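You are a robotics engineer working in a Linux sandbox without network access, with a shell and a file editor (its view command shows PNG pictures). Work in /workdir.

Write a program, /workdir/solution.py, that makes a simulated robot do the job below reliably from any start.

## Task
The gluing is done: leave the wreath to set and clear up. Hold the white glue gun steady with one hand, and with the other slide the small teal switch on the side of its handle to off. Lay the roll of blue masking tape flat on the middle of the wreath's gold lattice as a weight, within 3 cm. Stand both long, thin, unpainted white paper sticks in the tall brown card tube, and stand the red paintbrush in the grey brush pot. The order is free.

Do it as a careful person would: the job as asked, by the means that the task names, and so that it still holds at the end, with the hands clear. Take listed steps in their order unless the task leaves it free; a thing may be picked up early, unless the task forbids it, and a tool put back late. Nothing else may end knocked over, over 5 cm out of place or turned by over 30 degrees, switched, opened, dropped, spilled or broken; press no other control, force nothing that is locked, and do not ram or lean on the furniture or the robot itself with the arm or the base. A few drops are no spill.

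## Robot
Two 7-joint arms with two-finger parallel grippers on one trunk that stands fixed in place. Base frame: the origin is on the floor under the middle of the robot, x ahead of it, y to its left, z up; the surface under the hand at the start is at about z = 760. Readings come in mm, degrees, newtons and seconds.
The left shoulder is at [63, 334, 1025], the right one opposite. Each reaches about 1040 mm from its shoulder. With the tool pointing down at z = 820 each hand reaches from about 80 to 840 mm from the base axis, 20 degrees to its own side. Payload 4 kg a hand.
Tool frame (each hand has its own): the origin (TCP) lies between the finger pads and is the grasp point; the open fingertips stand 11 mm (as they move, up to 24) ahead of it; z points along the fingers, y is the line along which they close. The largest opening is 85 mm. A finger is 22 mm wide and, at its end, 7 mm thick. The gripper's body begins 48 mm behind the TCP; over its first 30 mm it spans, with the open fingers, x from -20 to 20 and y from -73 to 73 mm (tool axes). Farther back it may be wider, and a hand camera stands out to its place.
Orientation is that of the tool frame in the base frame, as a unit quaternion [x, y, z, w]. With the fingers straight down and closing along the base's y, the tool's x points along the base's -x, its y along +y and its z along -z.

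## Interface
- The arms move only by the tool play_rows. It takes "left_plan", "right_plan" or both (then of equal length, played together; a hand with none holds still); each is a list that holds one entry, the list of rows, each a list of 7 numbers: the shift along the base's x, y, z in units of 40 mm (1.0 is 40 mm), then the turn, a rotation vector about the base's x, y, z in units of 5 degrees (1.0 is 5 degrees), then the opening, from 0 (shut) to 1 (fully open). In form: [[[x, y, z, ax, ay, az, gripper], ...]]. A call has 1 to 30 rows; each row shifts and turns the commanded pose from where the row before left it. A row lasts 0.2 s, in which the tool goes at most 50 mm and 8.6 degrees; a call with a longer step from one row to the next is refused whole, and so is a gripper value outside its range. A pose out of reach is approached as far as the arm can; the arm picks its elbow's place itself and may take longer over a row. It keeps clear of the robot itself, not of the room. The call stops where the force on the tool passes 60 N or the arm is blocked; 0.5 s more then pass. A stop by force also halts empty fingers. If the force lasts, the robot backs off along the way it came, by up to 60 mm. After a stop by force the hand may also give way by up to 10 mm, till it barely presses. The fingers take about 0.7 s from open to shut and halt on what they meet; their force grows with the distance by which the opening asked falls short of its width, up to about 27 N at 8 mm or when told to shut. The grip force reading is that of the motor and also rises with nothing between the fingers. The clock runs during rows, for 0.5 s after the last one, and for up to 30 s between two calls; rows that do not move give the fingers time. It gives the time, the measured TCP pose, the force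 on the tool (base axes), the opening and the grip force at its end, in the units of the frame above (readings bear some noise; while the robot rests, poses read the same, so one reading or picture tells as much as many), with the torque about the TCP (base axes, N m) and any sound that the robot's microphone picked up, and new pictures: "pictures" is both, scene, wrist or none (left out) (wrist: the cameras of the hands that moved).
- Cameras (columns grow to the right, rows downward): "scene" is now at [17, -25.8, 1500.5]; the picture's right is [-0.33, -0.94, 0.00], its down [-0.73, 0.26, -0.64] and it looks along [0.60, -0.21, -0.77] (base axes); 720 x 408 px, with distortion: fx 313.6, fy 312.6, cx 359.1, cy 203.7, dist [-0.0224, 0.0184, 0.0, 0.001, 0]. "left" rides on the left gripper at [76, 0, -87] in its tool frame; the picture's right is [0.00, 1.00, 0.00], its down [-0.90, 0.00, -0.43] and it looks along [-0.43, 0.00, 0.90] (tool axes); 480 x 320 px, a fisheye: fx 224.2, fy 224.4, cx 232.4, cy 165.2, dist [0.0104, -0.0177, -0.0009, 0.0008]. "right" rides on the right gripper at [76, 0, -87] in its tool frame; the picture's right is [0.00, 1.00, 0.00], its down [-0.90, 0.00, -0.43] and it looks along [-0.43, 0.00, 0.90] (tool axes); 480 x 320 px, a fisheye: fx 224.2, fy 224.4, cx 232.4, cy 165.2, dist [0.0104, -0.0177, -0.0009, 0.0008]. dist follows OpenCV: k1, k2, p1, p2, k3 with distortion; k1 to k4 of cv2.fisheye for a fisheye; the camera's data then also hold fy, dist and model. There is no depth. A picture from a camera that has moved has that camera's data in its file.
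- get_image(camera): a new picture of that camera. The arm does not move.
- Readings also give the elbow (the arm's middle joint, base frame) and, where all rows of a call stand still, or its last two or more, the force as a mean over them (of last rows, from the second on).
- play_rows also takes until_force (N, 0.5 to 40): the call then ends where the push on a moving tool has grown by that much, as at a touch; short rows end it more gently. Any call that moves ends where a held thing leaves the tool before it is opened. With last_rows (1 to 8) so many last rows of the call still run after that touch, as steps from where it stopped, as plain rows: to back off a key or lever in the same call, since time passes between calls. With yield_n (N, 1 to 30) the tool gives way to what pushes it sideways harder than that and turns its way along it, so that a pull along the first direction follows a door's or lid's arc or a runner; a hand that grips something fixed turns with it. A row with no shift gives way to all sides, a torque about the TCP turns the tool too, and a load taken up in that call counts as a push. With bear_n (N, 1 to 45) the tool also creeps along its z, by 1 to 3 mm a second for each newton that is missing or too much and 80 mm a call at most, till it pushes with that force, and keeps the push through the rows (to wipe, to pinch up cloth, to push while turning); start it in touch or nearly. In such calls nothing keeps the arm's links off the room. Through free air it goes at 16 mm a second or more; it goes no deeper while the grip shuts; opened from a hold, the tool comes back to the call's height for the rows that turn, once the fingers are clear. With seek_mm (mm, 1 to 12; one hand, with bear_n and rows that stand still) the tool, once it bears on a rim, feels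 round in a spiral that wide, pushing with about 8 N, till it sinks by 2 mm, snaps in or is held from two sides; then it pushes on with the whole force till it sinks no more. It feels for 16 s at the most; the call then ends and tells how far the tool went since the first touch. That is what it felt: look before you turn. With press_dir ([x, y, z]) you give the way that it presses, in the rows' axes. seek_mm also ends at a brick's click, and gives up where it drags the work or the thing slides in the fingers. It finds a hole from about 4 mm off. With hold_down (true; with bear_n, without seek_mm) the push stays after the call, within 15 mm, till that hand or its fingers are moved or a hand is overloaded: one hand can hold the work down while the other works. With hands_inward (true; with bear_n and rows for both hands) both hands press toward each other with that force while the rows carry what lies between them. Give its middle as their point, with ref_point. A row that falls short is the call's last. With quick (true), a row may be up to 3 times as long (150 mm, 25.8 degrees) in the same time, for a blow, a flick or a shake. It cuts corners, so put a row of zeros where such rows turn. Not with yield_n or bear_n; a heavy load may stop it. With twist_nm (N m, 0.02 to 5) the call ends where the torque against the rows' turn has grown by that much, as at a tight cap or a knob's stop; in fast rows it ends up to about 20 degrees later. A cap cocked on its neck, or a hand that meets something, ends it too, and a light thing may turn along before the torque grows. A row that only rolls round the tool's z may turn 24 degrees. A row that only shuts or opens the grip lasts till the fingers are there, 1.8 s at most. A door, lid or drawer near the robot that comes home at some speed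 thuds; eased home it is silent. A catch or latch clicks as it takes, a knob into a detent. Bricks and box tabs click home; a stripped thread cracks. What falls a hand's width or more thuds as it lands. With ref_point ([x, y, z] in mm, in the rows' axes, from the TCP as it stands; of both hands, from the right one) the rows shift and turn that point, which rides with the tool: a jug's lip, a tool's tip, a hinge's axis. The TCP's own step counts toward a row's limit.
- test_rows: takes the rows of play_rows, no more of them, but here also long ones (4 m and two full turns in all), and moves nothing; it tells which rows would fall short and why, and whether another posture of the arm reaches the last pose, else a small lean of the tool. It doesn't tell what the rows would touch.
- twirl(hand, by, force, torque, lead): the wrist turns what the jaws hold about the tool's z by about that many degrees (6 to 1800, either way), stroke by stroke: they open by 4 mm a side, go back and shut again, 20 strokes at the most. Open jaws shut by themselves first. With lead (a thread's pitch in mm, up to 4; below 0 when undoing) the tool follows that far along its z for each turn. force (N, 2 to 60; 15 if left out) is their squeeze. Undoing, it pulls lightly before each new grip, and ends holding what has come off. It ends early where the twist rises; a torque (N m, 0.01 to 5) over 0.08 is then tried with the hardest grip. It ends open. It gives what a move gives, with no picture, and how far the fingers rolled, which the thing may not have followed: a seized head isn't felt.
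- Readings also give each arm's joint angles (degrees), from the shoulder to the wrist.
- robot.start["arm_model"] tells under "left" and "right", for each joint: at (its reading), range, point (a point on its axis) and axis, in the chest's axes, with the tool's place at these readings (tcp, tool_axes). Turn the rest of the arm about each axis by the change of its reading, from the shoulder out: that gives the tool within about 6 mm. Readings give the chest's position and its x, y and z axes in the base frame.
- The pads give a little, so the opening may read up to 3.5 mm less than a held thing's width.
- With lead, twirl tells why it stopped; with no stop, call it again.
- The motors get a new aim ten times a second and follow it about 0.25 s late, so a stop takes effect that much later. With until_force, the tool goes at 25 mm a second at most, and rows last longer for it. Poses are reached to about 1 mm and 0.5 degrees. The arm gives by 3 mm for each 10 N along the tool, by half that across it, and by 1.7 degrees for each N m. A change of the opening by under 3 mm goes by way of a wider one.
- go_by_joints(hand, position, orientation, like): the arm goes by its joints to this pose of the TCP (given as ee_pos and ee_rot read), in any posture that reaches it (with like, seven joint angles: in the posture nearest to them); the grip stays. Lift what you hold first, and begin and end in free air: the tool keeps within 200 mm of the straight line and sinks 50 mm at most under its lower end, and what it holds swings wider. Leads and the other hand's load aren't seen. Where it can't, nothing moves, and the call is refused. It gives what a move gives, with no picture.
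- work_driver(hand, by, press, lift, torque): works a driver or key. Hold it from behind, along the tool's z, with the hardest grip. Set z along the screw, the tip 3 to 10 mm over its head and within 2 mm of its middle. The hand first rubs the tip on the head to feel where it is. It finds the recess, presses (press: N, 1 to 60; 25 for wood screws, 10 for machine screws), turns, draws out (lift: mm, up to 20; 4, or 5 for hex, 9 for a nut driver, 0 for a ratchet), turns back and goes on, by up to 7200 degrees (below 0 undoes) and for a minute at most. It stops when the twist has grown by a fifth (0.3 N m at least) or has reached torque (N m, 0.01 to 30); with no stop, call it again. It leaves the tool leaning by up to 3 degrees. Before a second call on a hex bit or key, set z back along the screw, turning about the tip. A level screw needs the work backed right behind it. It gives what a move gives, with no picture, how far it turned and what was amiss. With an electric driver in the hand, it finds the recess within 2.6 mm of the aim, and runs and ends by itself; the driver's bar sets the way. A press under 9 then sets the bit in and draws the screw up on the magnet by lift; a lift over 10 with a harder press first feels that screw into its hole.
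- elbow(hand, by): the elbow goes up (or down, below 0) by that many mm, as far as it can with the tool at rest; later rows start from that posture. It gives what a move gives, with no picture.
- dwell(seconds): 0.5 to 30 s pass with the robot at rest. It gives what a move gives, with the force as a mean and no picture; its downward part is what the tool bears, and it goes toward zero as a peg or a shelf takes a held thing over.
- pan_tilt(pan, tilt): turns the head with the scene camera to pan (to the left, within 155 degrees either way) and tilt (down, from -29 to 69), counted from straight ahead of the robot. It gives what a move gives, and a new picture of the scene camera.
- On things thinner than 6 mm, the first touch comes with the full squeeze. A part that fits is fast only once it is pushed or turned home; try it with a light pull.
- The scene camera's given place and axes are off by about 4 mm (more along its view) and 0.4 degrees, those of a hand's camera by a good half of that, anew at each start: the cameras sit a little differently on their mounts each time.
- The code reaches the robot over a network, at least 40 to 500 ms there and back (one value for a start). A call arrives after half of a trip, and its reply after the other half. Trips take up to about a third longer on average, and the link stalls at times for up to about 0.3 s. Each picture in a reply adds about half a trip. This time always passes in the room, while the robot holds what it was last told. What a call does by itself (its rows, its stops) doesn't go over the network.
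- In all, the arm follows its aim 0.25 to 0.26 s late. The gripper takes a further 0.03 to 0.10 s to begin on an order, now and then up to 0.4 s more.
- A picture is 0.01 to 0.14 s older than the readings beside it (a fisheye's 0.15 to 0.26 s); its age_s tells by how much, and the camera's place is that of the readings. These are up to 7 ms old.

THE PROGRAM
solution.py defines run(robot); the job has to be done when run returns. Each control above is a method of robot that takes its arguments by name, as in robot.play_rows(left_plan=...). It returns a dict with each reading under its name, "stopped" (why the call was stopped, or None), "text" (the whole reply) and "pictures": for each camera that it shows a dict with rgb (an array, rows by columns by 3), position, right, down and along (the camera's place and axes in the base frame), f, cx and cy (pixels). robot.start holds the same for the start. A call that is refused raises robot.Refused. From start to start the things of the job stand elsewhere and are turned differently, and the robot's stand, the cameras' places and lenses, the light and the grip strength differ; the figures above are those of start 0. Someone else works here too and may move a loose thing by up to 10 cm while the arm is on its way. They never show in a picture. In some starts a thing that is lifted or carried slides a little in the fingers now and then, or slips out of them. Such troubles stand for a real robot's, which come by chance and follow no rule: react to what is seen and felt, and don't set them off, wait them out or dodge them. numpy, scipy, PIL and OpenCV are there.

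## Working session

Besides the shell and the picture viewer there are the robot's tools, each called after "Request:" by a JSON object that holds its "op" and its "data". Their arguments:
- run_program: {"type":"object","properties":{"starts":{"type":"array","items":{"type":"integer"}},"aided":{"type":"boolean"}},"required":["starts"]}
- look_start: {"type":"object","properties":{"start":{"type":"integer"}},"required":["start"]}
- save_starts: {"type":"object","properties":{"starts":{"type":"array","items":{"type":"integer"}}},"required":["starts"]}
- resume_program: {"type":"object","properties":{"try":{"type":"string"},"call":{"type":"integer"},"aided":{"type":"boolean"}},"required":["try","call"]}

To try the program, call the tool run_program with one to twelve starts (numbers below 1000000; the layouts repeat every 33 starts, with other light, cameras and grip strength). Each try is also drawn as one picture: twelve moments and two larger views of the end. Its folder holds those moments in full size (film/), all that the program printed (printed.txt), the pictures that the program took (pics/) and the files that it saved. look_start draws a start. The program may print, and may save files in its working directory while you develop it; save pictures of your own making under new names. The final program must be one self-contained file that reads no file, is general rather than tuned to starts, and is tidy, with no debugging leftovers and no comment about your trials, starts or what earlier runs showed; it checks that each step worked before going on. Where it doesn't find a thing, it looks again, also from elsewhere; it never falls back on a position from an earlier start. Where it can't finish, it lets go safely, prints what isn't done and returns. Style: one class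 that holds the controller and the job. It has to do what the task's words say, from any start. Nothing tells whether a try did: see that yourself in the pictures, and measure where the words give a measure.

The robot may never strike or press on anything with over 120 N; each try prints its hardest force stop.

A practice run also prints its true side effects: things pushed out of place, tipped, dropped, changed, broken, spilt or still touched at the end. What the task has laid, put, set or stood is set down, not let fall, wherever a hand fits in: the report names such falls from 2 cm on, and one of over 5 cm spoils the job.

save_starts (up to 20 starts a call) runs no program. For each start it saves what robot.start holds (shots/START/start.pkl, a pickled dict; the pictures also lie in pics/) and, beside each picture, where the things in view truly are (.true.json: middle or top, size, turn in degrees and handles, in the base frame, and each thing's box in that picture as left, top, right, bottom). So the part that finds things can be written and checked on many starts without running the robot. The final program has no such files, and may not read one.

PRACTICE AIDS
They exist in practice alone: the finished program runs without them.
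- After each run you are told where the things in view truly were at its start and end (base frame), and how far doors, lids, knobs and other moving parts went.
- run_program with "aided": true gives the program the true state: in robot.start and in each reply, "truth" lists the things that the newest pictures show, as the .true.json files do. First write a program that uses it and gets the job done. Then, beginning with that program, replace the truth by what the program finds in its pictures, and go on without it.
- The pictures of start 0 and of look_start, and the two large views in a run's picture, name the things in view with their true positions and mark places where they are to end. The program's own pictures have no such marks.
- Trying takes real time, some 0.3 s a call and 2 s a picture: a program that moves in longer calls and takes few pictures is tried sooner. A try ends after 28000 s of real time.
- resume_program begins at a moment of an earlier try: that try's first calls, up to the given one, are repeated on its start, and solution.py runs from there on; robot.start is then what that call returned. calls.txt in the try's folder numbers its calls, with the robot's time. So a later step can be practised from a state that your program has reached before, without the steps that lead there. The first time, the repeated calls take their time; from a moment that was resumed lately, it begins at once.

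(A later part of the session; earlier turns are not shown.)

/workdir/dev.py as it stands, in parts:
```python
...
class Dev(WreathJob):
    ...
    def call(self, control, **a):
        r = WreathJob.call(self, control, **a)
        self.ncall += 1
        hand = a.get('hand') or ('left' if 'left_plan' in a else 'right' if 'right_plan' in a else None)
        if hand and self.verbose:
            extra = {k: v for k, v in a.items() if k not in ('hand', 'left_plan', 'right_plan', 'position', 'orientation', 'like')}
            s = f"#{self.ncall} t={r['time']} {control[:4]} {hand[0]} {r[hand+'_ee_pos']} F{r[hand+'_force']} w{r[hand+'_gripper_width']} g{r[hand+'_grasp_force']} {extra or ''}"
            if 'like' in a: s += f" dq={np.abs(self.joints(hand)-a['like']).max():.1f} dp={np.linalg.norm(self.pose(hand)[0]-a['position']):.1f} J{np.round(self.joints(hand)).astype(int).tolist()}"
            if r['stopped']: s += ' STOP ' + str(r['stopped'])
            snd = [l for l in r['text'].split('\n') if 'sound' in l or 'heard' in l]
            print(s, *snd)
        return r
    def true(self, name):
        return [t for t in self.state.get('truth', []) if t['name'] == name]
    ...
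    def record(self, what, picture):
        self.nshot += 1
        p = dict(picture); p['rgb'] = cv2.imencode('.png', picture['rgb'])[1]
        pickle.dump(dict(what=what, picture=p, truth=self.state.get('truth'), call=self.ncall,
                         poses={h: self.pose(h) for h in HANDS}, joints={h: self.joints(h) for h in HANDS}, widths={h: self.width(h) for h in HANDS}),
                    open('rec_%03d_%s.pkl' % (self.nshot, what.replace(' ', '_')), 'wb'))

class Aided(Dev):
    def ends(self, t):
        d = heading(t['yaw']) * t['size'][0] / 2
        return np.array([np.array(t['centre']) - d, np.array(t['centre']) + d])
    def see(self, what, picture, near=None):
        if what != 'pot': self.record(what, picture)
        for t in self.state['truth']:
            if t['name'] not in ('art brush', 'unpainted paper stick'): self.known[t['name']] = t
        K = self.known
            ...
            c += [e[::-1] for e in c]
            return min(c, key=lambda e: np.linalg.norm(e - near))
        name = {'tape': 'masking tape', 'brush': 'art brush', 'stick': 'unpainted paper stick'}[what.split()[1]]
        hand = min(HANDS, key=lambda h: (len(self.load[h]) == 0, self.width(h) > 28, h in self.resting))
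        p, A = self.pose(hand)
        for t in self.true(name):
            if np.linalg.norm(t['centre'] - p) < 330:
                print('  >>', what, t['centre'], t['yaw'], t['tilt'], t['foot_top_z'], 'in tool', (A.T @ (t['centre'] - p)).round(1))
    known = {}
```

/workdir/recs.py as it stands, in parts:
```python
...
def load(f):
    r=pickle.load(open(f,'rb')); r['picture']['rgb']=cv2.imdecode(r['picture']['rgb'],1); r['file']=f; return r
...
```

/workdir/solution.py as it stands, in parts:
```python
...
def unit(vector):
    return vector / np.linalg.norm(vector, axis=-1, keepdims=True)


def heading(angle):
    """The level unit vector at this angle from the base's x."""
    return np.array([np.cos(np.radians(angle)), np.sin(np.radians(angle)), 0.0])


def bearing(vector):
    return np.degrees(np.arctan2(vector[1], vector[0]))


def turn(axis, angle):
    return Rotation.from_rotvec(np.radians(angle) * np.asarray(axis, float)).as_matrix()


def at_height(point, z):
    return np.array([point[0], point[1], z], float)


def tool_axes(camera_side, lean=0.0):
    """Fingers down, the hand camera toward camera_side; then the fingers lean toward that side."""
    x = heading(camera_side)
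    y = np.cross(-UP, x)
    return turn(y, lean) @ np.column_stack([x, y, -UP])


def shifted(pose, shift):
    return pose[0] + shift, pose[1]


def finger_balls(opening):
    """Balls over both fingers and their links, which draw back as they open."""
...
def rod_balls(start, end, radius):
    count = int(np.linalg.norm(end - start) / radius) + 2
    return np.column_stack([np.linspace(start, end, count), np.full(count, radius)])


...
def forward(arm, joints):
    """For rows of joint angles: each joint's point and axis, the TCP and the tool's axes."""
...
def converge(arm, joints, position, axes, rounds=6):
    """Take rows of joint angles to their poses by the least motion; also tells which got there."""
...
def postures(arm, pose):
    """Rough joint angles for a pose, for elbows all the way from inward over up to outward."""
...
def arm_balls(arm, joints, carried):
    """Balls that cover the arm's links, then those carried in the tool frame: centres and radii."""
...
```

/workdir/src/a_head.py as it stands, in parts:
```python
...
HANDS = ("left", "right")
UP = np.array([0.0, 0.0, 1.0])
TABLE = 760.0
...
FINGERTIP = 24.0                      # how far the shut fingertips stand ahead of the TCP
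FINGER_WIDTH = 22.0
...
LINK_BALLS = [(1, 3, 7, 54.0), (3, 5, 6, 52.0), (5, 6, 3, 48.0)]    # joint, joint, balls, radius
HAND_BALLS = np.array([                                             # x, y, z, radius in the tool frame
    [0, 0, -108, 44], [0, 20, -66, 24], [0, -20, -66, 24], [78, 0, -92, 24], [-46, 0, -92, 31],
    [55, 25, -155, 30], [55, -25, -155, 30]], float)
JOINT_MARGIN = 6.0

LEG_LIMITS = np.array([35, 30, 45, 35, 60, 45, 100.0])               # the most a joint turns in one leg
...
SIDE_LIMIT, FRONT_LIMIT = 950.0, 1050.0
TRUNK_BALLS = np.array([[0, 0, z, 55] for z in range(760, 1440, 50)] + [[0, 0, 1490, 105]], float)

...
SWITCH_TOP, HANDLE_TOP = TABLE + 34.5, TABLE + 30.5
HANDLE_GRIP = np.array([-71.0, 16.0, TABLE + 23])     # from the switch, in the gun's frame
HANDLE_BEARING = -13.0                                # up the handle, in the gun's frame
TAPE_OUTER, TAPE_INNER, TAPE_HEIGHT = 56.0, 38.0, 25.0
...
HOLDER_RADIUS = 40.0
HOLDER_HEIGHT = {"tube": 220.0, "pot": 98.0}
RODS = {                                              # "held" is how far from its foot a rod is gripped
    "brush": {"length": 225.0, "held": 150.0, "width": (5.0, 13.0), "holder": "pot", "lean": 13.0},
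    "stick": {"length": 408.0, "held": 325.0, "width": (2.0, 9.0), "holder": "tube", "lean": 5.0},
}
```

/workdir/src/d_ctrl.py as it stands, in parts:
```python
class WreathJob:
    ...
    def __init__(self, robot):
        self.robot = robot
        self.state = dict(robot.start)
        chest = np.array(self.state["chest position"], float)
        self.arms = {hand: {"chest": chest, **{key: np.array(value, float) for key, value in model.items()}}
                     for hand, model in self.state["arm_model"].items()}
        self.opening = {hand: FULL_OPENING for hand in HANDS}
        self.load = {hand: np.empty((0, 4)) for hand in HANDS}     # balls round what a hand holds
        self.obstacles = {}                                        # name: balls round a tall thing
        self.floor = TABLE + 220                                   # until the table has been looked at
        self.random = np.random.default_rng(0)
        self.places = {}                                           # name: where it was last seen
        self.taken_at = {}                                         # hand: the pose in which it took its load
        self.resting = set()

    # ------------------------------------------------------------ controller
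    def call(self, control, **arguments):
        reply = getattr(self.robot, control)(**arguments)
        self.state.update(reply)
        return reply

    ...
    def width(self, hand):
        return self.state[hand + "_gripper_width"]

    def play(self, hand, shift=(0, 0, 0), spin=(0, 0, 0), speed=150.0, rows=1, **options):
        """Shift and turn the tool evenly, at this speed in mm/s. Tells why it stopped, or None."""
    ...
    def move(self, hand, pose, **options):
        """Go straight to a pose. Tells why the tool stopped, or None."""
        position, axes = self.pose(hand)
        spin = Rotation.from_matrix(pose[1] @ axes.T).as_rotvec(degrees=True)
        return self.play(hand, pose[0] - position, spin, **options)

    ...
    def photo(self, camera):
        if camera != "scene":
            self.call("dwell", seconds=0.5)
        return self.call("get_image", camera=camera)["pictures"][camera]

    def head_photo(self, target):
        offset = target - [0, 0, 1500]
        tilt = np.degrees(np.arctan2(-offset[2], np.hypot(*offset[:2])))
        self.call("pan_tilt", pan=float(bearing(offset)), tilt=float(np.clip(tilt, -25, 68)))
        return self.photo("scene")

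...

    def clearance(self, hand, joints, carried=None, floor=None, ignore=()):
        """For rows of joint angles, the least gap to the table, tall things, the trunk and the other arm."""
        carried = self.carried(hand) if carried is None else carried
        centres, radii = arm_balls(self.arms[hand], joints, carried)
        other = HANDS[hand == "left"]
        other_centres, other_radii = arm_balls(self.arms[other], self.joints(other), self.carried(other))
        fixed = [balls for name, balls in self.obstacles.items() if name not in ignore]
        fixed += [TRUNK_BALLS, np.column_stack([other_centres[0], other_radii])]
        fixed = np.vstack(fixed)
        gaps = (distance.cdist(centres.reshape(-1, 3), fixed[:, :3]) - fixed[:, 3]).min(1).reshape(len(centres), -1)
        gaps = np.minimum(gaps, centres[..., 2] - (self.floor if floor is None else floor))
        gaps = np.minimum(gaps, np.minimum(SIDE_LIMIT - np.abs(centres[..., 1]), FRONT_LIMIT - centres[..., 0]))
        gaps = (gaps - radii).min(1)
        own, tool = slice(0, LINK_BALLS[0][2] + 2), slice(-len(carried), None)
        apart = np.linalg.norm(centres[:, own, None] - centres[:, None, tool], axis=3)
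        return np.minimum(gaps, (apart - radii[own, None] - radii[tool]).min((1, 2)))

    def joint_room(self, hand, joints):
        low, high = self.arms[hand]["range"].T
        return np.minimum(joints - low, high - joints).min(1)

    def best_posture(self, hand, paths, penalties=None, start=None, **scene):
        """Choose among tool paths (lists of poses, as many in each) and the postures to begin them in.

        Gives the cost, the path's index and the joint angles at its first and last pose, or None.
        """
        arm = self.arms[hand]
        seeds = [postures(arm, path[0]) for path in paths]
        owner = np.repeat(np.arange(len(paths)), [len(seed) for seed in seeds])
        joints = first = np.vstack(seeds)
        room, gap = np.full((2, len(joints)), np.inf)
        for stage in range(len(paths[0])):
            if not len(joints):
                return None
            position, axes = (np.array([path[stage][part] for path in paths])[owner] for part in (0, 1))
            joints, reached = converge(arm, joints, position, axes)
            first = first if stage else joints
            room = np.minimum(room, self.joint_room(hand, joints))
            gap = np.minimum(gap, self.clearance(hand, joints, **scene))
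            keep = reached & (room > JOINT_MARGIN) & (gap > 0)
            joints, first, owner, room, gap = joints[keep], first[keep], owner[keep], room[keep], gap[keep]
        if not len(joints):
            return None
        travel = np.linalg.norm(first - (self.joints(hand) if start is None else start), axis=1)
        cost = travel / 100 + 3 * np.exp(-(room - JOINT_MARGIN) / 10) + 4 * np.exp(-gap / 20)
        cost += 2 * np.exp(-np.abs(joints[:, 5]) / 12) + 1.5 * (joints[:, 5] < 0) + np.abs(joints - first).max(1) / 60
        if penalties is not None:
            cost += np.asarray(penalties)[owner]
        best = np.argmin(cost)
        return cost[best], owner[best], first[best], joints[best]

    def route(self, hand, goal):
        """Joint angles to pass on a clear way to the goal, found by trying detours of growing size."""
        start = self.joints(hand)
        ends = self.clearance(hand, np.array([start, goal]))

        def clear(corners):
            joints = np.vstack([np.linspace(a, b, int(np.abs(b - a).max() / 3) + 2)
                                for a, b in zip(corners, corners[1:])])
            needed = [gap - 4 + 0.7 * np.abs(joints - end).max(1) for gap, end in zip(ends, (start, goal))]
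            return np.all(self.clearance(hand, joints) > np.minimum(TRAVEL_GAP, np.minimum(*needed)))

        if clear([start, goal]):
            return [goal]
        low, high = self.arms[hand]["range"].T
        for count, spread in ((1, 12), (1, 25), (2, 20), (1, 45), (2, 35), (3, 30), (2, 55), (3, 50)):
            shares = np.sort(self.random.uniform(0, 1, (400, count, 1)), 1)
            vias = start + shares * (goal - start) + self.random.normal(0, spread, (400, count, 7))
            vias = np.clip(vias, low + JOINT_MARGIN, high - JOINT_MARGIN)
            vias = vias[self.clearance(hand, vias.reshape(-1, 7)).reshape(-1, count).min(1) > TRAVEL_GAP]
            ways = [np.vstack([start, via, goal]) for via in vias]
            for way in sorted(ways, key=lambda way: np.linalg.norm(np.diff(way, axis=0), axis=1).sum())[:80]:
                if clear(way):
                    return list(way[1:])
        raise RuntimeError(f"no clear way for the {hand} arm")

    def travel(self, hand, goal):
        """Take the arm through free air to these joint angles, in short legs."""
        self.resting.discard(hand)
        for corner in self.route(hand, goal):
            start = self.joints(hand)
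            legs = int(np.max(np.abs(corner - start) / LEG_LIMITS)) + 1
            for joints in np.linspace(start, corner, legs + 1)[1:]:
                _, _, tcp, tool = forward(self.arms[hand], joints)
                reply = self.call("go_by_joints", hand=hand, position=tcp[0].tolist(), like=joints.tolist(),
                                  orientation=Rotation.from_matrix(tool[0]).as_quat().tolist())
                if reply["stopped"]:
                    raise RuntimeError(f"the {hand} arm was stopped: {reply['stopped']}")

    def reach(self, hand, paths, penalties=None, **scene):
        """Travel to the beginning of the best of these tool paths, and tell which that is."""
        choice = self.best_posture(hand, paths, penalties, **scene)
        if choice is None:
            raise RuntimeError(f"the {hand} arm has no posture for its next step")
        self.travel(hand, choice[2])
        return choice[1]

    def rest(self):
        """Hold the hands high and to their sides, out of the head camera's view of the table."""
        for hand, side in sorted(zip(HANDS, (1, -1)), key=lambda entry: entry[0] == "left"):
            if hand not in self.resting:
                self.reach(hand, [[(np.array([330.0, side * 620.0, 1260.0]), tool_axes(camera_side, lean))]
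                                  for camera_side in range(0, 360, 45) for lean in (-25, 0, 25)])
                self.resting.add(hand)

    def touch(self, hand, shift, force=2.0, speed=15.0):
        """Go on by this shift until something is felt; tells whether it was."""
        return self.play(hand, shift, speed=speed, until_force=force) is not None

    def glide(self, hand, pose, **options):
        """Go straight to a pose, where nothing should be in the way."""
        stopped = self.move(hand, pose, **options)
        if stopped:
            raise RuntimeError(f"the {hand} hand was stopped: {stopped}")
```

View /workdir/v/a.png

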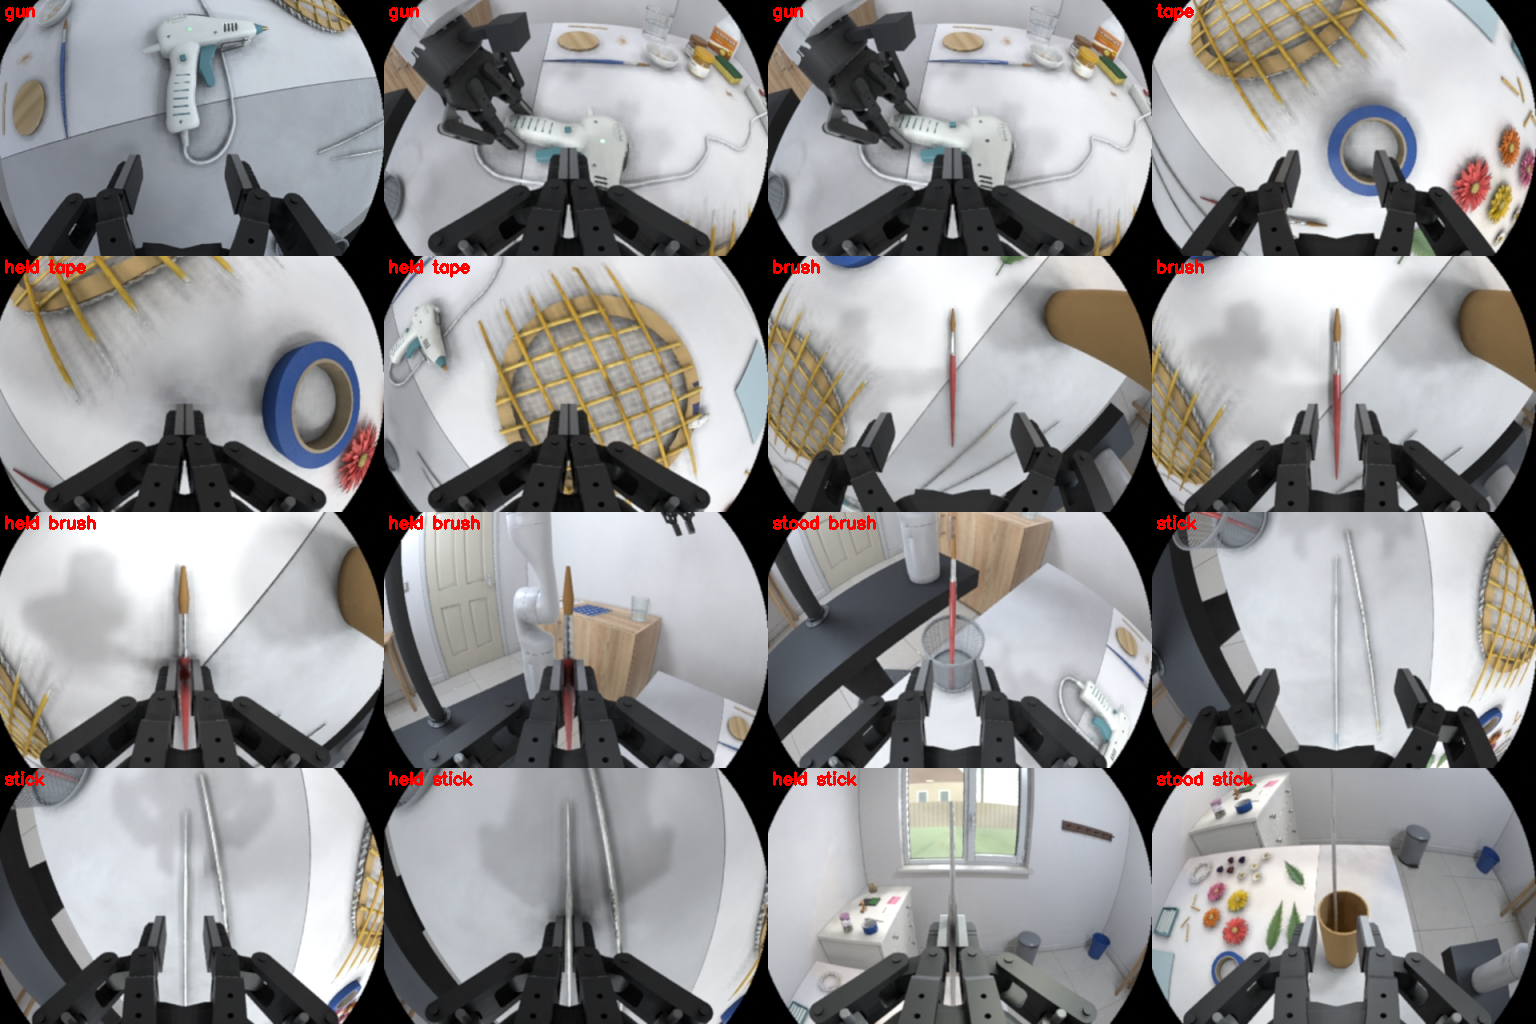

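View /workdir/v/b.png

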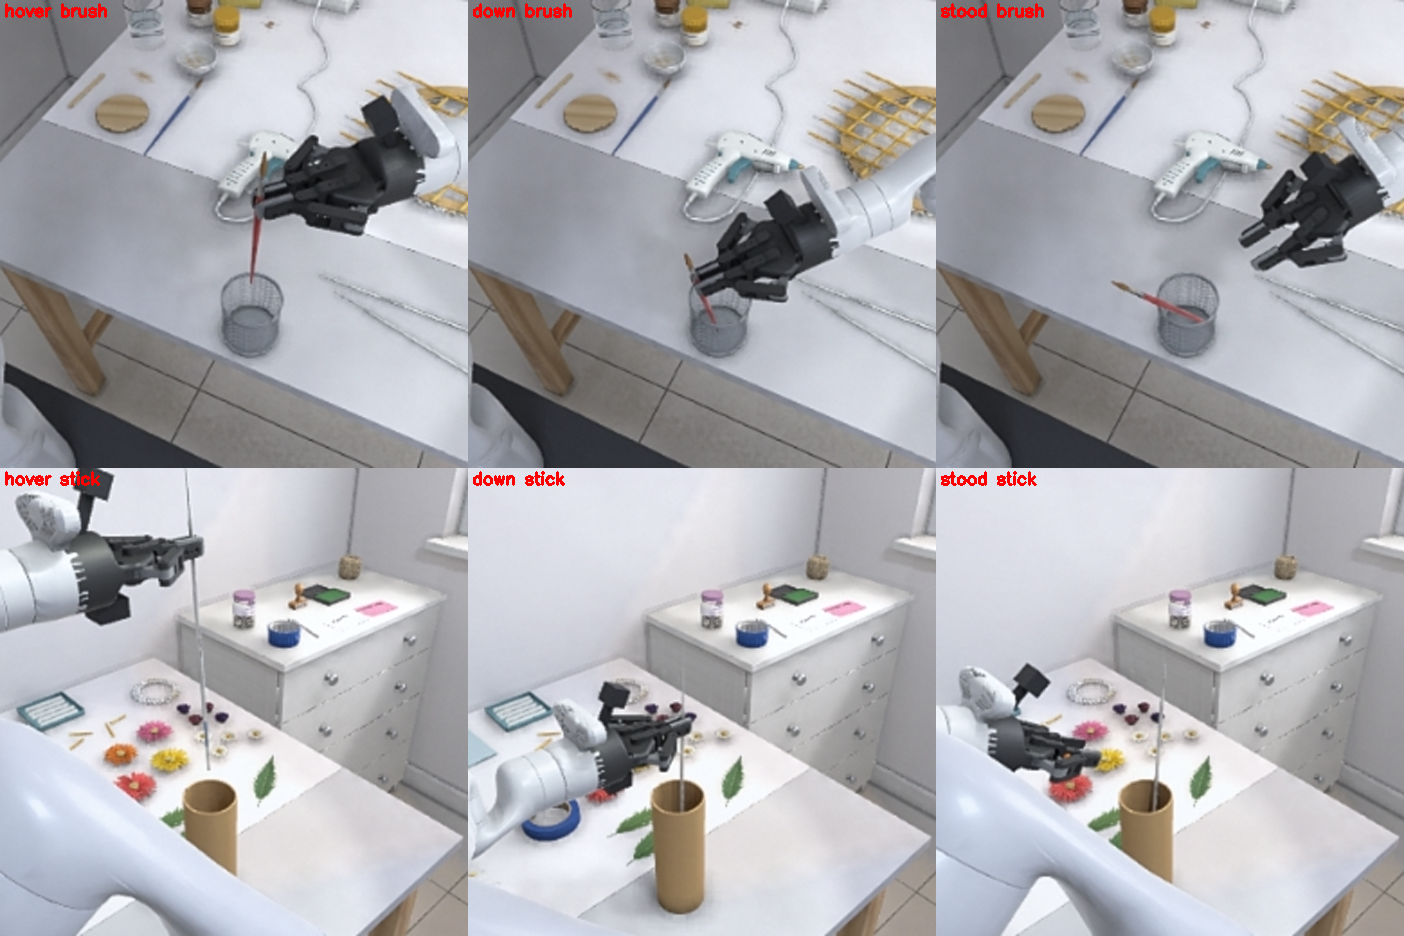

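```bash
cd /workdir; python3 - <<'E'
s=open('src/a_head.py').read()
s=s.replace("""TRUNK_BALLS = np.array([[0, 0, z, 55] for z in range(760, 1440, 50)] + [[0, 0, 1490, 105]], float)""",
"""HEAD = np.array([0.0, 0.0, 1500.0])
TRUNK_BALLS = np.array([[0, 0, z, 60] for z in range(760, 1440, 50)] + [[*HEAD, 140]], float)""")
a=s.index("RODS = {")
s=s[:a]+'''RODS = {    # held: from the foot to the grip; foot, lean: how far behind the holder's middle it is set, how steeply
    "brush": {"length": 225.0, "radius": 4.5, "held": 150.0, "holder": "pot", "foot": 18.0, "lean": 21.0},
    "stick": {"length": 408.0, "radius": 3.0, "held": 325.0, "holder": "tube", "foot": 14.0, "lean": 7.5},
}

'''
open('src/a_head.py','w').write(s)
s=open('src/d_ctrl.py').read()
a=s.index("    def best_posture"); b=s.index("    def route")
s=s[:a]+'''    def hidden_share(self, hand, joints, spots):
        """For rows of joint angles, the share of these spots that the arm hides from the head camera."""
        centres, radii = arm_balls(self.arms[hand], joints, HAND_BALLS)
        rays, offsets = spots - HEAD, centres - HEAD
        along = np.clip(offsets @ rays.T / (rays ** 2).sum(1), 0, 1)
        misses = np.linalg.norm(offsets[:, :, None] - along[..., None] * rays, axis=3)
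        return (misses < radii[:, None] + 25).any(1).mean(1)

    def best_posture(self, hand, paths, penalties=None, start=None, watch=None, **scene):
        """Choose among tool paths (lists of poses, as many in each) and the postures to begin them in.

        Gives the cost, the path's index and the first joint angles, or None. The spots in watch should
        stay in the head camera's view at the first pose.
        """
        arm = self.arms[hand]
        seeds = [postures(arm, path[0]) for path in paths]
        owner = np.repeat(np.arange(len(paths)), [len(seed) for seed in seeds])
        joints = first = np.vstack(seeds)
        room, gap = np.full((2, len(joints)), np.inf)
        for stage in range(len(paths[0])):
            if not len(joints):
                return None
            position, axes = (np.array([path[stage][part] for path in paths])[owner] for part in (0, 1))
            joints, reached = converge(arm, joints, position, axes)
            first = first if stage else joints
            room = np.minimum(room, self.joint_room(hand, joints))
            gap = np.minimum(gap, self.clearance(hand, joints, **scene))
            keep = reached & (room > JOINT_MARGIN) & (gap > 0)
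            joints, first, owner, room, gap = joints[keep], first[keep], owner[keep], room[keep], gap[keep]
        if not len(joints):
            return None
        travel = np.linalg.norm(first - (self.joints(hand) if start is None else start), axis=1)
        cost = travel / 130 + np.abs(joints - first).max(1) / 60
        cost += 3 * np.exp(-(room - JOINT_MARGIN) / 10) + 4 * np.exp(-gap / 20)
        cost += 2 * np.exp(-np.abs(first[:, 5]) / 12) + 1.5 * (first[:, 5] < 0)     # a straight or flipped wrist
        cost += 2 * np.exp(-(self.link_clearance(hand, first) - 30) / 35)
        if penalties is not None:
            cost += np.asarray(penalties)[owner]
        if watch is not None:
            cost += 12 * self.hidden_share(hand, first, watch)
        best = np.argmin(cost)
        return cost[best], owner[best], first[best]

'''+s[b:]
a=s.index("    def clearance"); b=s.index("    def joint_room")
s=s[:a]+'''    def gaps(self, hand, centres, radii, ignore=()):
        """How far these balls are from the tall things, the trunk and the other arm."""
        other = HANDS[hand == "left"]
        other_centres, other_radii = arm_balls(self.arms[other], self.joints(other), self.carried(other))
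        fixed = np.vstack([TRUNK_BALLS, np.column_stack([other_centres[0], other_radii])]
                          + [balls for name, balls in self.obstacles.items() if name not in ignore])
        nearest = (distance.cdist(centres.reshape(-1, 3), fixed[:, :3]) - fixed[:, 3]).min(1)
        return nearest.reshape(len(centres), -1) - radii

    def link_clearance(self, hand, joints):
        return self.gaps(hand, *arm_balls(self.arms[hand], joints, NO_BALLS)).min(1)

    def clearance(self, hand, joints, carried=None, floor=None, ignore=()):
        """For rows of joint angles, the least gap of the arm and what it carries to anything else."""
        carried = self.carried(hand) if carried is None else carried
        centres, radii = arm_balls(self.arms[hand], joints, carried)
        bounds = [centres[..., 2] - (self.floor if floor is None else floor),
                  SIDE_LIMIT - np.abs(centres[..., 1]), FRONT_LIMIT - centres[..., 0]]
        outer = np.minimum(self.gaps(hand, centres, radii, ignore), np.min(bounds, 0) - radii).min(1)
        own, tool = slice(0, LINK_BALLS[0][2] + 2), slice(-len(carried), None)
        apart = np.linalg.norm(centres[:, own, None] - centres[:, None, tool], axis=3)
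        return np.minimum(outer, (apart - radii[own, None] - radii[tool]).min((1, 2)))

'''+s[b:]
a=s.index("    def travel"); b=s.index("    def reach")
s=s[:a]+'''    def travel(self, hand, goal):
        """Take the arm through free air to these joint angles, in short legs."""
        self.resting.discard(hand)
        corners = self.route(hand, goal)
        for _ in range(30):
            way = corners[0] - self.joints(hand)
            legs = int(np.max(np.abs(way) / LEG_LIMITS)) + 1
            joints = self.joints(hand) + way / legs
            _, _, tcp, tool = forward(self.arms[hand], joints)
            reply = self.call("go_by_joints", hand=hand, position=tcp[0].tolist(), like=joints.tolist(),
                              orientation=Rotation.from_matrix(tool[0]).as_quat().tolist())
            if reply["stopped"]:
                raise RuntimeError(f"the {hand} arm was stopped: {reply['stopped']}")
            if legs == 1:
                corners.pop(0)
            if not corners:
                return
            if np.abs(self.joints(hand) - joints).max() > 12:
                corners = self.route(hand, goal)
        raise RuntimeError(f"the {hand} arm doesn't get where it should")

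'''+s[b:]
s=s.replace("np.array([330.0, side * 620.0, 1260.0])","np.array([420.0, side * 620.0, 1270.0])")
s=s.replace("for camera_side in range(0, 360, 45) for lean in (-25, 0, 25)])","for camera_side in range(0, 360, 45) for lean in (-20, 0, 20)])")
s=s.replace("{hand: np.empty((0, 4)) for hand in HANDS}     #","{hand: NO_BALLS for hand in HANDS}             #")
s=s.replace("offset = target - [0, 0, 1500]","offset = target - HEAD")
s=s.replace("""        self.places = {}                                           # name: where it was last seen
        self.taken_at = {}                                         # hand: the pose in which it took its load
        self.resting = set()
""","""        self.resting = set()                                       # the hands that are out of the way
        self.overview = None                                       # the newest picture of the whole table
        self.holders = {}                                          # tube, pot: where it stands
        self.taken_at = {}                                         # hand: the pose in which it took its load
        self.stood = {kind: [] for kind in RODS}                   # for each rod in its holder, where it leans to
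""")
open('src/d_ctrl.py','w').write(s)
s=open('src/a_head.py').read()
s=s.replace("JOINT_MARGIN = 6.0","NO_BALLS = np.empty((0, 4))\nJOINT_MARGIN = 6.0")
open('src/a_head.py','w').write(s)
E
cat > src/e_job.py <<'E'
    # ------------------------------------------------------------ looking

    def views(self):
        """Pictures of the table: the overview first, then from other sides and from the hands."""
        yield self.overview
        for y in (-380.0, 380.0, 0.0):
            yield self.head_photo(np.array([520.0, y, TABLE]))
        for hand, y in (("right", -330.0), ("right", -60.0), ("left", 60.0), ("left", 330.0)):
            self.reach(hand, [[(np.array([500.0, y, z]), tool_axes(side, lean))]
                              for z in (1100.0, 1250.0) for side, lean in ((0, 25), (180, 0))], [0, 0, 2, 2])
            picture = self.photo(hand)
            self.rest()
            yield picture

    def look_for(self, name, finder):
        for picture in self.views():
            found = finder(picture)
            if found is not None:
                return found
        raise RuntimeError(f"the {name} isn't to be seen")

    def survey(self):
        """Look at the whole table with the hands out of the way, and note where the tall things stand."""
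        self.rest()
        self.overview = self.head_photo(np.array([560.0, 0.0, TABLE]))
        for holder in HOLDER_HEIGHT:
            self.note_holder(holder, self.look_for(holder, lambda picture: find_holder(picture, holder)))
        self.floor = TABLE + 25

    def note_holder(self, holder, centre):
        self.holders[holder] = centre
        self.obstacles[holder] = rod_balls(centre, centre + (HOLDER_HEIGHT[holder] - 20) * UP, 50)
        for kind, rod in RODS.items():
            if rod["holder"] == holder and self.stood[kind]:
                self.obstacles[kind] = np.vstack([rod_balls(*resting_rod(kind, centre, facing), 20)
                                                  for facing in self.stood[kind]])

    def close_look(self, hand, name, finder, *hints):
        for _ in range(2):
            found = finder(self.photo(hand), *hints)
            if found is not None:
                return found
        raise RuntimeError(f"the {name} isn't where it was")

    # ------------------------------------------------------------ the glue gun

    def switch_off(self):
        self.survey()
        gun = self.hold_gun(self.look_for("glue gun", find_gun))
        self.slide_switch(gun)
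        self.let_go()

    def hold_gun(self, gun):
        """Grip the end of the gun's handle with the left hand, leaning away from the switch."""
        def approach(gun, flip, lean):
            grip = at_height(gun["switch"], 0) + turn(UP, gun["angle"]) @ HANDLE_GRIP
            axes = tool_axes(gun["angle"] + HANDLE_BEARING + 180 * flip, -lean if flip else lean)
            return [(grip - back * axes[:, 2], axes) for back in (110, 50, 0)]

        ways = [(flip, lean) for flip in (0, 1) for lean in (42, 35, 28)]
        self.grip("left", 60)
        way = ways[self.reach("left", [approach(gun, *way) for way in ways],
                              [3 * flip + (42 - lean) / 12 for flip, lean in ways], floor=TABLE - 10)]
        for stage in (1, 2):
            seen = self.close_look("left", "glue gun", find_gun, gun)
            if np.linalg.norm(seen["switch"] - gun["switch"]) > 30 or abs(seen["angle"] - gun["angle"]) > 15:
                raise RuntimeError("the glue gun has been moved")
            gun = seen
            self.glide("left", approach(gun, *way)[stage], **({"until_force": 5} if stage == 2 else {}))
        if not 28 < self.grip("left", 0) < 46:
            raise RuntimeError("the left hand missed the gun's handle")
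        return gun

    def slide_switch(self, gun):
        """Push the switch away from the nozzle with the lower edge of the right hand's shut fingertips."""
        def edge_at(gun, axes, along, back=0):
            spot = at_height(gun["switch"], SWITCH_TOP + 6) + along * heading(gun["angle"] + 90)
            return spot - axes @ [-FINGER_WIDTH / 2, 0, FINGERTIP + back], axes

        self.grip("right", 0)
        ways = [(skew, tool_axes(gun["angle"] + 90 - skew, lean)) for skew in (0, 8, 15, 22) for lean in (45, 52, 60)]
        paths = [[edge_at(gun, axes, -10, 65), edge_at(gun, axes, -10), edge_at(gun, axes, 8)] for _, axes in ways]
        axes = ways[self.reach("right", paths, [skew / 15 for skew, _ in ways], floor=TABLE)][1]
        for stroke in (17, 20, 23, None):
            gun = self.close_look("right", "glue gun", find_gun, gun)
            if gun["slid"] > SWITCH_TRAVEL - 2:
                return
            if stroke is None:
                raise RuntimeError("the switch doesn't go to off")
            self.glide("right", edge_at(gun, axes, -10), speed=80)
            if self.touch("right", [0, 0, -16], speed=8):
                self.play("right", 1.3 * UP)
                self.touch("right", stroke * heading(gun["angle"] + 90), force=5, speed=10)
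            self.play("right", -4 * heading(gun["angle"] + 90) + 5 * UP)
            self.glide("right", edge_at(gun, axes, -10, 65))

    # ------------------------------------------------------------ the tape

    def tape_paths(self, hand, centre, lean, side):
        """Ways down to the roll at this place, from the directions that the arm may take."""
        facing = bearing(centre - self.arms[hand]["point"][1])
        poses = [tape_pinch(centre, facing + skew, lean, side) for skew in range(-40, 41, 10)]
        return [[shifted(pose, rise * UP) for rise in (95, 45, 0)] for pose in poses]

    def weight_lattice(self):
        for _ in range(3):
            self.survey()
            tape, middle = self.look_for("tape", find_tape), self.look_for("wreath", find_wreath)
            if np.linalg.norm(tape - middle) < 16:
                return
            hand, lean, side = self.plan_tape(tape, middle)
            tape = self.take_tape(hand, tape, lean, side)
            self.lay_tape(hand, middle, lean, side)
        raise RuntimeError("the tape doesn't come to lie on the middle")

    def plan_tape(self, tape, middle):
        plans = []
        for hand in HANDS:
            scene = {"floor": TABLE - 25, "carried": np.vstack([HAND_BALLS, finger_balls(55)])}
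            for lean in (25, 33, 40, 46, 52):
                for side in (1, -1):
                    take = self.best_posture(hand, self.tape_paths(hand, tape, lean, side), **scene)
                    lay = take and self.best_posture(hand, self.tape_paths(hand, middle, lean, side), start=take[2], **scene)
                    if lay:
                        plans.append((take[0] + lay[0] + lean / 20, hand, lean, side))
        if not plans:
            raise RuntimeError("the tape is out of reach")
        return min(plans)[1:]

    def take_tape(self, hand, tape, lean, side):
        self.grip(hand, 55)
        for _ in range(4):
            self.reach(hand, self.tape_paths(hand, tape, lean, side), floor=TABLE - 25)
            aim, tape = tape, self.close_look(hand, "tape", find_tape, tape)
            if np.linalg.norm(tape - aim) > 30:
                continue
            pose = tape_pinch(tape, bearing(self.pose(hand)[1][:, 0]), lean, side)
            self.glide(hand, shifted(pose, 35 * UP))
            blocked = self.move(hand, pose, until_force=3)
            aim, tape = tape, self.close_look(hand, "tape", find_tape, tape)
            if not blocked and np.linalg.norm(tape - aim) < 8:
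                break
            self.glide(hand, shifted(pose, 95 * UP))
        else:
            raise RuntimeError("the fingers don't get round the tape's wall")
        if not 12 < self.grip(hand, 0) < 32:
            raise RuntimeError("the fingers missed the tape")
        ring = np.array([tape + 12 * UP + 42 * heading(angle) for angle in range(0, 360, 45)])
        self.lift(hand, np.column_stack([(ring - pose[0]) @ pose[1], np.full(len(ring), 22)]))

    def lay_tape(self, hand, middle, lean, side):
        self.reach(hand, self.tape_paths(hand, middle, lean, side), floor=TABLE - 25)
        self.check_load(hand)
        middle = self.close_look(hand, "wreath", find_wreath, middle)
        pose = tape_pinch(middle, bearing(self.pose(hand)[1][:, 0]), lean, side)
        self.glide(hand, shifted(pose, 30 * UP), speed=80)
        if not self.touch(hand, -42 * UP, force=2.5):
            raise RuntimeError("the tape met no lattice")
        self.note("held tape")
        self.release(hand, 50)
        self.glide(hand, shifted(pose, 95 * UP), speed=100)

    # ------------------------------------------------------------ the brush and the sticks

    def stand_brush(self):
        self.survey()
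        self.stand_rod("brush", [self.look_for("brush", find_brush)])

    def stand_stick(self):
        self.survey()
        sticks = self.look_for("stick", find_sticks)
        self.stand_rod("stick", [ends for stick in sticks for ends in (stick, stick[::-1])])

    def stand_rod(self, kind, choices):
        """Take one of these rods, each given by its foot and its top, and stand it in its holder."""
        hand, rod = self.plan_rod(kind, choices)
        self.take_rod(hand, kind, rod)
        self.set_rod(hand, kind)

    def stand_paths(self, kind, hold):
        """The ways into the holder for a rod held so, as (facing, path), and what the head should see."""
        holder = RODS[kind]["holder"]
        centre, depth = self.holders[holder], HOLDER_HEIGHT[holder]
        facings = [facing for facing in range(-180, 180, 15) if abs(heading(facing - bearing(centre))[1]) > 0.5
                   and all(heading(facing - other)[0] > 0.3 for other in self.stood[kind])]
        watch = np.array([centre + rise * UP for rise in (10, depth / 2, depth, depth + 40, depth + hold[0] / 2)])
        return facings, [stand_path(kind, centre, facing, hold, self.stood[kind]) for facing in facings], watch

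    def plan_rod(self, kind, choices):
        plans = []
        empty = np.vstack([HAND_BALLS, finger_balls(30)])
        _, paths, watch = self.stand_paths(kind, (RODS[kind]["held"], 0.0))
        for hand in HANDS:
            for index, rod in enumerate(choices):
                path = pick_path(kind, rod)
                take = self.best_posture(hand, [path], floor=TABLE - 25, carried=empty)
                put = take and self.best_posture(hand, paths, start=take[2], watch=watch, floor=TABLE, carried=empty,
                                                 ignore=[RODS[kind]["holder"]])
                if put:
                    plans.append((take[0] + put[0], hand, index))
        if not plans:
            raise RuntimeError(f"the {kind} is out of reach")
        _, hand, index = min(plans)
        return hand, choices[index]

    def take_rod(self, hand, kind, rod):
        spec = RODS[kind]
        self.grip(hand, 30)
        for _ in range(4):
            self.reach(hand, [pick_path(kind, rod)], floor=TABLE - 25)
            aim, rod = rod, self.close_look(hand, kind, follow_rod, kind, rod)
            if np.linalg.norm(rod - aim, axis=1).max() > 40:
                continue
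            hover, _, pose = pick_path(kind, rod)
            self.glide(hand, shifted(pose, 22 * UP))
            self.touch(hand, -30 * UP)
            self.play(hand, 1.2 * UP)
            aim, rod = rod, self.close_look(hand, kind, follow_rod, kind, rod)
            offset = (pick_path(kind, rod)[-1][0] - self.pose(hand)[0]) @ pose[1]
            if np.all(np.abs(offset) < [15, 7, 3.5]):
                break
            self.glide(hand, hover)
        else:
            raise RuntimeError(f"the fingers don't get round the {kind}")
        if not 2 < self.grip(hand, 0) < 2 * spec["radius"] + 3:
            raise RuntimeError(f"the fingers missed the {kind}")
        ends = [np.array([x, 0, ROD_DEPTH]) for x in (-spec["held"], spec["length"] - spec["held"])]
        self.lift(hand, rod_balls(*ends, 12))

    def set_rod(self, hand, kind):
        spec = RODS[kind]
        holder = spec["holder"]
        hold = (spec["held"], 0.0)
        facings, paths, watch = self.stand_paths(kind, hold)
        empty = np.vstack([HAND_BALLS, finger_balls(30)])
        facing = facings[self.reach(hand, paths, watch=watch, floor=TABLE, carried=empty, ignore=[holder])]
        self.check_load(hand)
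        self.note("held " + kind, hand)
        picture = self.head_photo(watch[3])
        self.note("hover " + kind, picture=picture)
        self.note_holder(holder, find_holder(picture, holder))
        path = stand_path(kind, self.holders[holder], facing, hold, self.stood[kind])
        self.glide(hand, path[0])
        self.glide(hand, path[2], speed=100)
        self.glide(hand, path[3], speed=60)
        if not self.touch(hand, -45 * UP):
            raise RuntimeError(f"the {kind} met no bottom")
        self.note("down " + kind, "scene")
        self.release(hand, 24)
        self.glide(hand, path[-1], speed=80)
        self.opening[hand] = 70
        self.glide(hand, (path[-1][0] - 40 * heading(facing), tool_axes(facing, 55)), speed=80)
        self.note("stood " + kind, hand)
        self.note("stood " + kind, "scene")
        self.stood[kind].append(facing)
        self.note_holder(holder, self.holders[holder])

    # ------------------------------------------------------------ holding and letting go

    def lift(self, hand, load):
        self.load[hand], self.taken_at[hand] = load, self.pose(hand)
        self.glide(hand, shifted(self.taken_at[hand], 115 * UP), speed=100)
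        self.check_load(hand)
        self.note("lifted", hand)

    def check_load(self, hand):
        if self.width(hand) < 1.5:
            raise RuntimeError(f"the {hand} hand has lost what it held")

    def release(self, hand, opening):
        self.grip(hand, opening)
        self.load[hand] = NO_BALLS

    def let_go(self):
        """Set down what a hand still carries, where it came from, and draw both hands clear."""
        for hand in reversed(HANDS):
            if hand in self.resting:
                continue
            if len(self.load[hand]) and self.width(hand) > 1.5:
                pose = self.taken_at[hand]
                self.play(hand, 100 * UP)
                self.reach(hand, [[shifted(pose, rise * UP) for rise in (115, 50)]], floor=TABLE - 25)
                self.glide(hand, shifted(pose, 35 * UP))
                self.touch(hand, -40 * UP)
            if self.opening[hand] == 0 and self.width(hand) > 1.5:
                self.grip(hand, self.width(hand) + 22)
            self.load[hand] = NO_BALLS
            position, axes = self.pose(hand)
            if position[2] < TABLE + 110:
                self.play(hand, 40 * UP, speed=80)
                self.play(hand, 20 * UP - 65 * axes[:, 2])

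    # ------------------------------------------------------------ the job

    def attempt(self, step):
        """Do a step, beginning it anew where it goes wrong; tells whether it is done."""
        for _ in range(5):
            try:
                step()
                return True
            except (RuntimeError, self.robot.Refused) as trouble:
                print(f"{step.__name__}: {trouble}")
                self.note("trouble", "scene")
                self.let_go()
        return False

    def run(self):
        steps = [(self.switch_off, "the glue gun isn't switched off"),
                 (self.weight_lattice, "the tape isn't on the middle of the lattice"),
                 (self.stand_brush, "the brush isn't in the pot"),
                 (self.stand_stick, "a stick isn't in the tube"),
                 (self.stand_stick, "a stick isn't in the tube")]
        undone = [lack for step, lack in steps if not self.attempt(step)]
        self.survey()
        print("Not done: " + "; ".join(undone) if undone else "All done.")

E
cat > src/bb_shapes.py <<'E'

def tape_pinch(centre, facing, lean, side):
    """The pose that pinches the wall of the roll lying on centre, on its left (side 1) or right (-1)."""
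    axes = tool_axes(facing, lean)
    wall = (TAPE_OUTER + TAPE_INNER) / 2 - 2
    lowest_edge = centre + 5 * UP + side * wall * heading(facing + 90) + (lean - 38) / 2.5 * heading(facing)
    return lowest_edge - axes @ [-FINGER_WIDTH / 2, 0, FINGERTIP], axes


def pick_path(kind, rod):
    """The way down to a lying rod (foot, top), with the hand camera toward its top."""
    along = unit(rod[1] - rod[0])
    grip = at_height(rod[1] - (RODS[kind]["length"] - RODS[kind]["held"]) * along, TABLE + FINGERTIP)
    return [(grip + rise * UP, tool_axes(bearing(along))) for rise in (120, 60, 0)]


def stand_path(kind, centre, facing, hold, others):
    """The way of a held rod into its holder, ending with the hand drawn back.

    hold tells how far from its foot the rod is gripped and by how much it has swung in the fingers.
    The rod goes in upright, beside any that is there already, and is then leaned away from the hand.
    """
    spec, depth = RODS[kind], HOLDER_HEIGHT[RODS[kind]["holder"]]
    if others:
        aside = heading(others[0] + 90)
        entry = centre + 14 * aside * (-1 if aside @ heading(facing) > 0 else 1)
        foot, last_lean = entry, spec["lean"] / 2
    else:
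        entry, foot, last_lean = centre, centre - spec["foot"] * heading(facing), spec["lean"]
    path = []
    for spot, rise, lean in ((entry, depth + 45, 0), (entry, depth / 2 + 30, 0), (entry, 45, 0),
                             (foot, 30, last_lean), (foot, 0, last_lean)):
        along_rod = tool_axes(facing, 90 - lean)[:, 0]
        axes = tool_axes(facing, 90 - lean + hold[1])
        path.append((spot + rise * UP + hold[0] * along_rod - ROD_DEPTH * axes[:, 2], axes))
    return path + [shifted(path[-1], 25 * UP - 70 * heading(facing))]


def resting_rod(kind, centre, facing):
    """Both ends of the part of a rod that stands out of its holder, leaning toward facing."""
    spec = RODS[kind]
    foot = centre - (spec["foot"] + 6) * heading(facing)
    rim = centre + (HOLDER_RADIUS - 6) * heading(facing) + HOLDER_HEIGHT[spec["holder"]] * UP
    return rim, foot + spec["length"] * unit(rim - foot)

E
python3 - <<'E'
s=open('/workdir/src/a_head.py').read()
s=s.replace("HANDLE_GRIP =","SWITCH_TRAVEL = 7.0\nHANDLE_GRIP =").replace("RODS = {","ROD_DEPTH = 20.5                                      # how far ahead of the TCP a held rod lies\nRODS = {")
open('/workdir/src/a_head.py','w').write(s)
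s=open('/workdir/dev.py').read()
s=s[:s.index("class Aided")]
s=s.replace("""J{np.round(self.joints(hand)).astype(int).tolist()}\"
""","""J{np.round(self.joints(hand)).astype(int).tolist()}\" + (f" LIKE{np.round(a['like']).astype(int).tolist()}" if np.abs(self.joints(hand)-a['like']).max()>10 else '')
""")
s=s.replace("s += ' STOP ' + str(r['stopped'])","s += ' touch' if 'as much as was asked' in r['stopped'] else ' STOP ' + str(r['stopped'])")
s=s.replace("        self.ncall += 1\n","        self.ncall += 1\n        Dev.me = self\n        self.watch_truth(r)\n")
s+='''    known = {}
    def watch_truth(self, r):
        if not r.get('pictures') or 'truth' not in r: return
        for t in r['truth']:
            if t['name'] in ('glue gun', 'glue gun switch', 'masking tape', 'lattice', 'tall card tube', 'brush pot'):
                c = np.array(t.get('centre', t.get('top'))); o = self.known.get(t['name'])
                if o and t['name'] != 'masking tape' and np.linalg.norm(c - o.get('centre', o.get('top'))) > 8: print('  !! moved', t['name'], o.get('centre', o.get('top')), c)
                self.known[t['name']] = t
    def note(self, what, camera=None, picture=None):
        if picture is None:
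            picture = self.photo(camera or [h for h in HANDS if h not in self.resting][0])
        self.record(what, picture)
        hs = [h for h in HANDS if h not in self.resting]
        if not hs: return
        p, A = self.pose(hs[-1])
        for t in self.state.get('truth', []):
            if t['name'] in ('masking tape', 'art brush', 'unpainted paper stick') and np.linalg.norm(t['centre'] - p) < 260 and (t['centre'][2] > 775 or what == 'trouble'):
                print('  >>', what, t['name'][-5:], t['centre'], t['yaw'], t['tilt'], t['foot_top_z'], 'in tool', (A.T @ (t['centre'] - p)).round(1))
'''
open('/workdir/dev.py','w').write(s)
E
cat > aided.py <<'E'

def _ends(t):
    d = heading(t['yaw']) * t['size'][0] / 2
    return np.array([np.array(t['centre']) - d, np.array(t['centre']) + d])
def _rec(what, picture):
    Dev.me.record(what, picture); return Dev.me.known
def find_gun(picture, near=None):
    K = _rec('gun', picture); t = K['glue gun']; a = t['yaw'] + 90
    return dict(switch=at_height(np.array(t['centre']) + turn(UP, a) @ [15.5, 47.7, 0], SWITCH_TOP), angle=a, slid=7 - K.get('glue gun switch', {}).get('now', 7))
def find_holder(picture, holder, near=None):
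    return at_height(Dev.me.known[{'tube': 'tall card tube', 'pot': 'brush pot'}[holder]]['centre'], TABLE) if holder == 'pot' or _rec('survey', picture) else None
def find_tape(picture, near=None):
    return np.array(_rec('tape', picture)['masking tape']['centre']) - [0, 0, 12]
def find_wreath(picture, near=None):
    return np.array(_rec('wreath', picture)['lattice']['top'])
def find_brush(picture):
    c = [t for t in Dev.me.true('art brush') if abs(t['centre'][0] - Dev.me.known['glue gun']['centre'][0] - 70) > 8 or abs(t['centre'][1] - Dev.me.known['glue gun']['centre'][1] - 237) > 8]
    return _ends(c[0]) if c else None
def find_sticks(picture):
    return [_ends(t) for t in Dev.me.true('unpainted paper stick') if t['centre'][2] < 800] or None
def follow_rod(picture, kind, near):
    _rec(kind, picture)
    if kind == 'brush': return find_brush(picture)
    c = find_sticks(picture)
    return c and min(c + [e[::-1] for e in c], key=lambda e: np.linalg.norm(e - near))
def run(robot):
    Dev(robot).run()
E
cat > mk.sh <<'E'
#!/bin/bash
cd /workdir; cat $(ls src/[a-y]*_*.py | LC_ALL=C sort) dev.py $1 > solution.py; python3 -m py_compile solution.py
E
./mk.sh aided.py; grep -n '^class\|^def' solution.py | head -30 | tr '\n' ' '
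```

```text
54:def unit(vector): 58:def heading(angle): 63:def bearing(vector): 67:def turn(axis, angle): 71:def at_height(point, z): 75:def tool_axes(camera_side, lean=0.0): 82:def shifted(pose, shift): 86:def finger_balls(opening): 96:def rod_balls(start, end, radius): 101:def cross_matrix(v): 105:def forward(arm, joints): 120:def converge(arm, joints, position, axes, rounds=6): 134:def postures(arm, pose): 158:def arm_balls(arm, joints, carried): 167:def tape_pinch(centre, facing, lean, side): 175:def pick_path(kind, rod): 182:def stand_path(kind, centre, facing, hold, others): 204:def resting_rod(kind, centre, facing): 212:class WreathJob: 748:class Dev(WreathJob): 794:def _ends(t): 797:def _rec(what, picture): 799:def find_gun(picture, near=None): 802:def find_holder(picture, holder, near=None): 804:def find_tape(picture, near=None): 806:def find_wreath(picture, near=None): 808:def find_brush(picture): 811:def find_sticks(picture): 813:def follow_rod(picture, kind, near): 818:def run(robot): 
```

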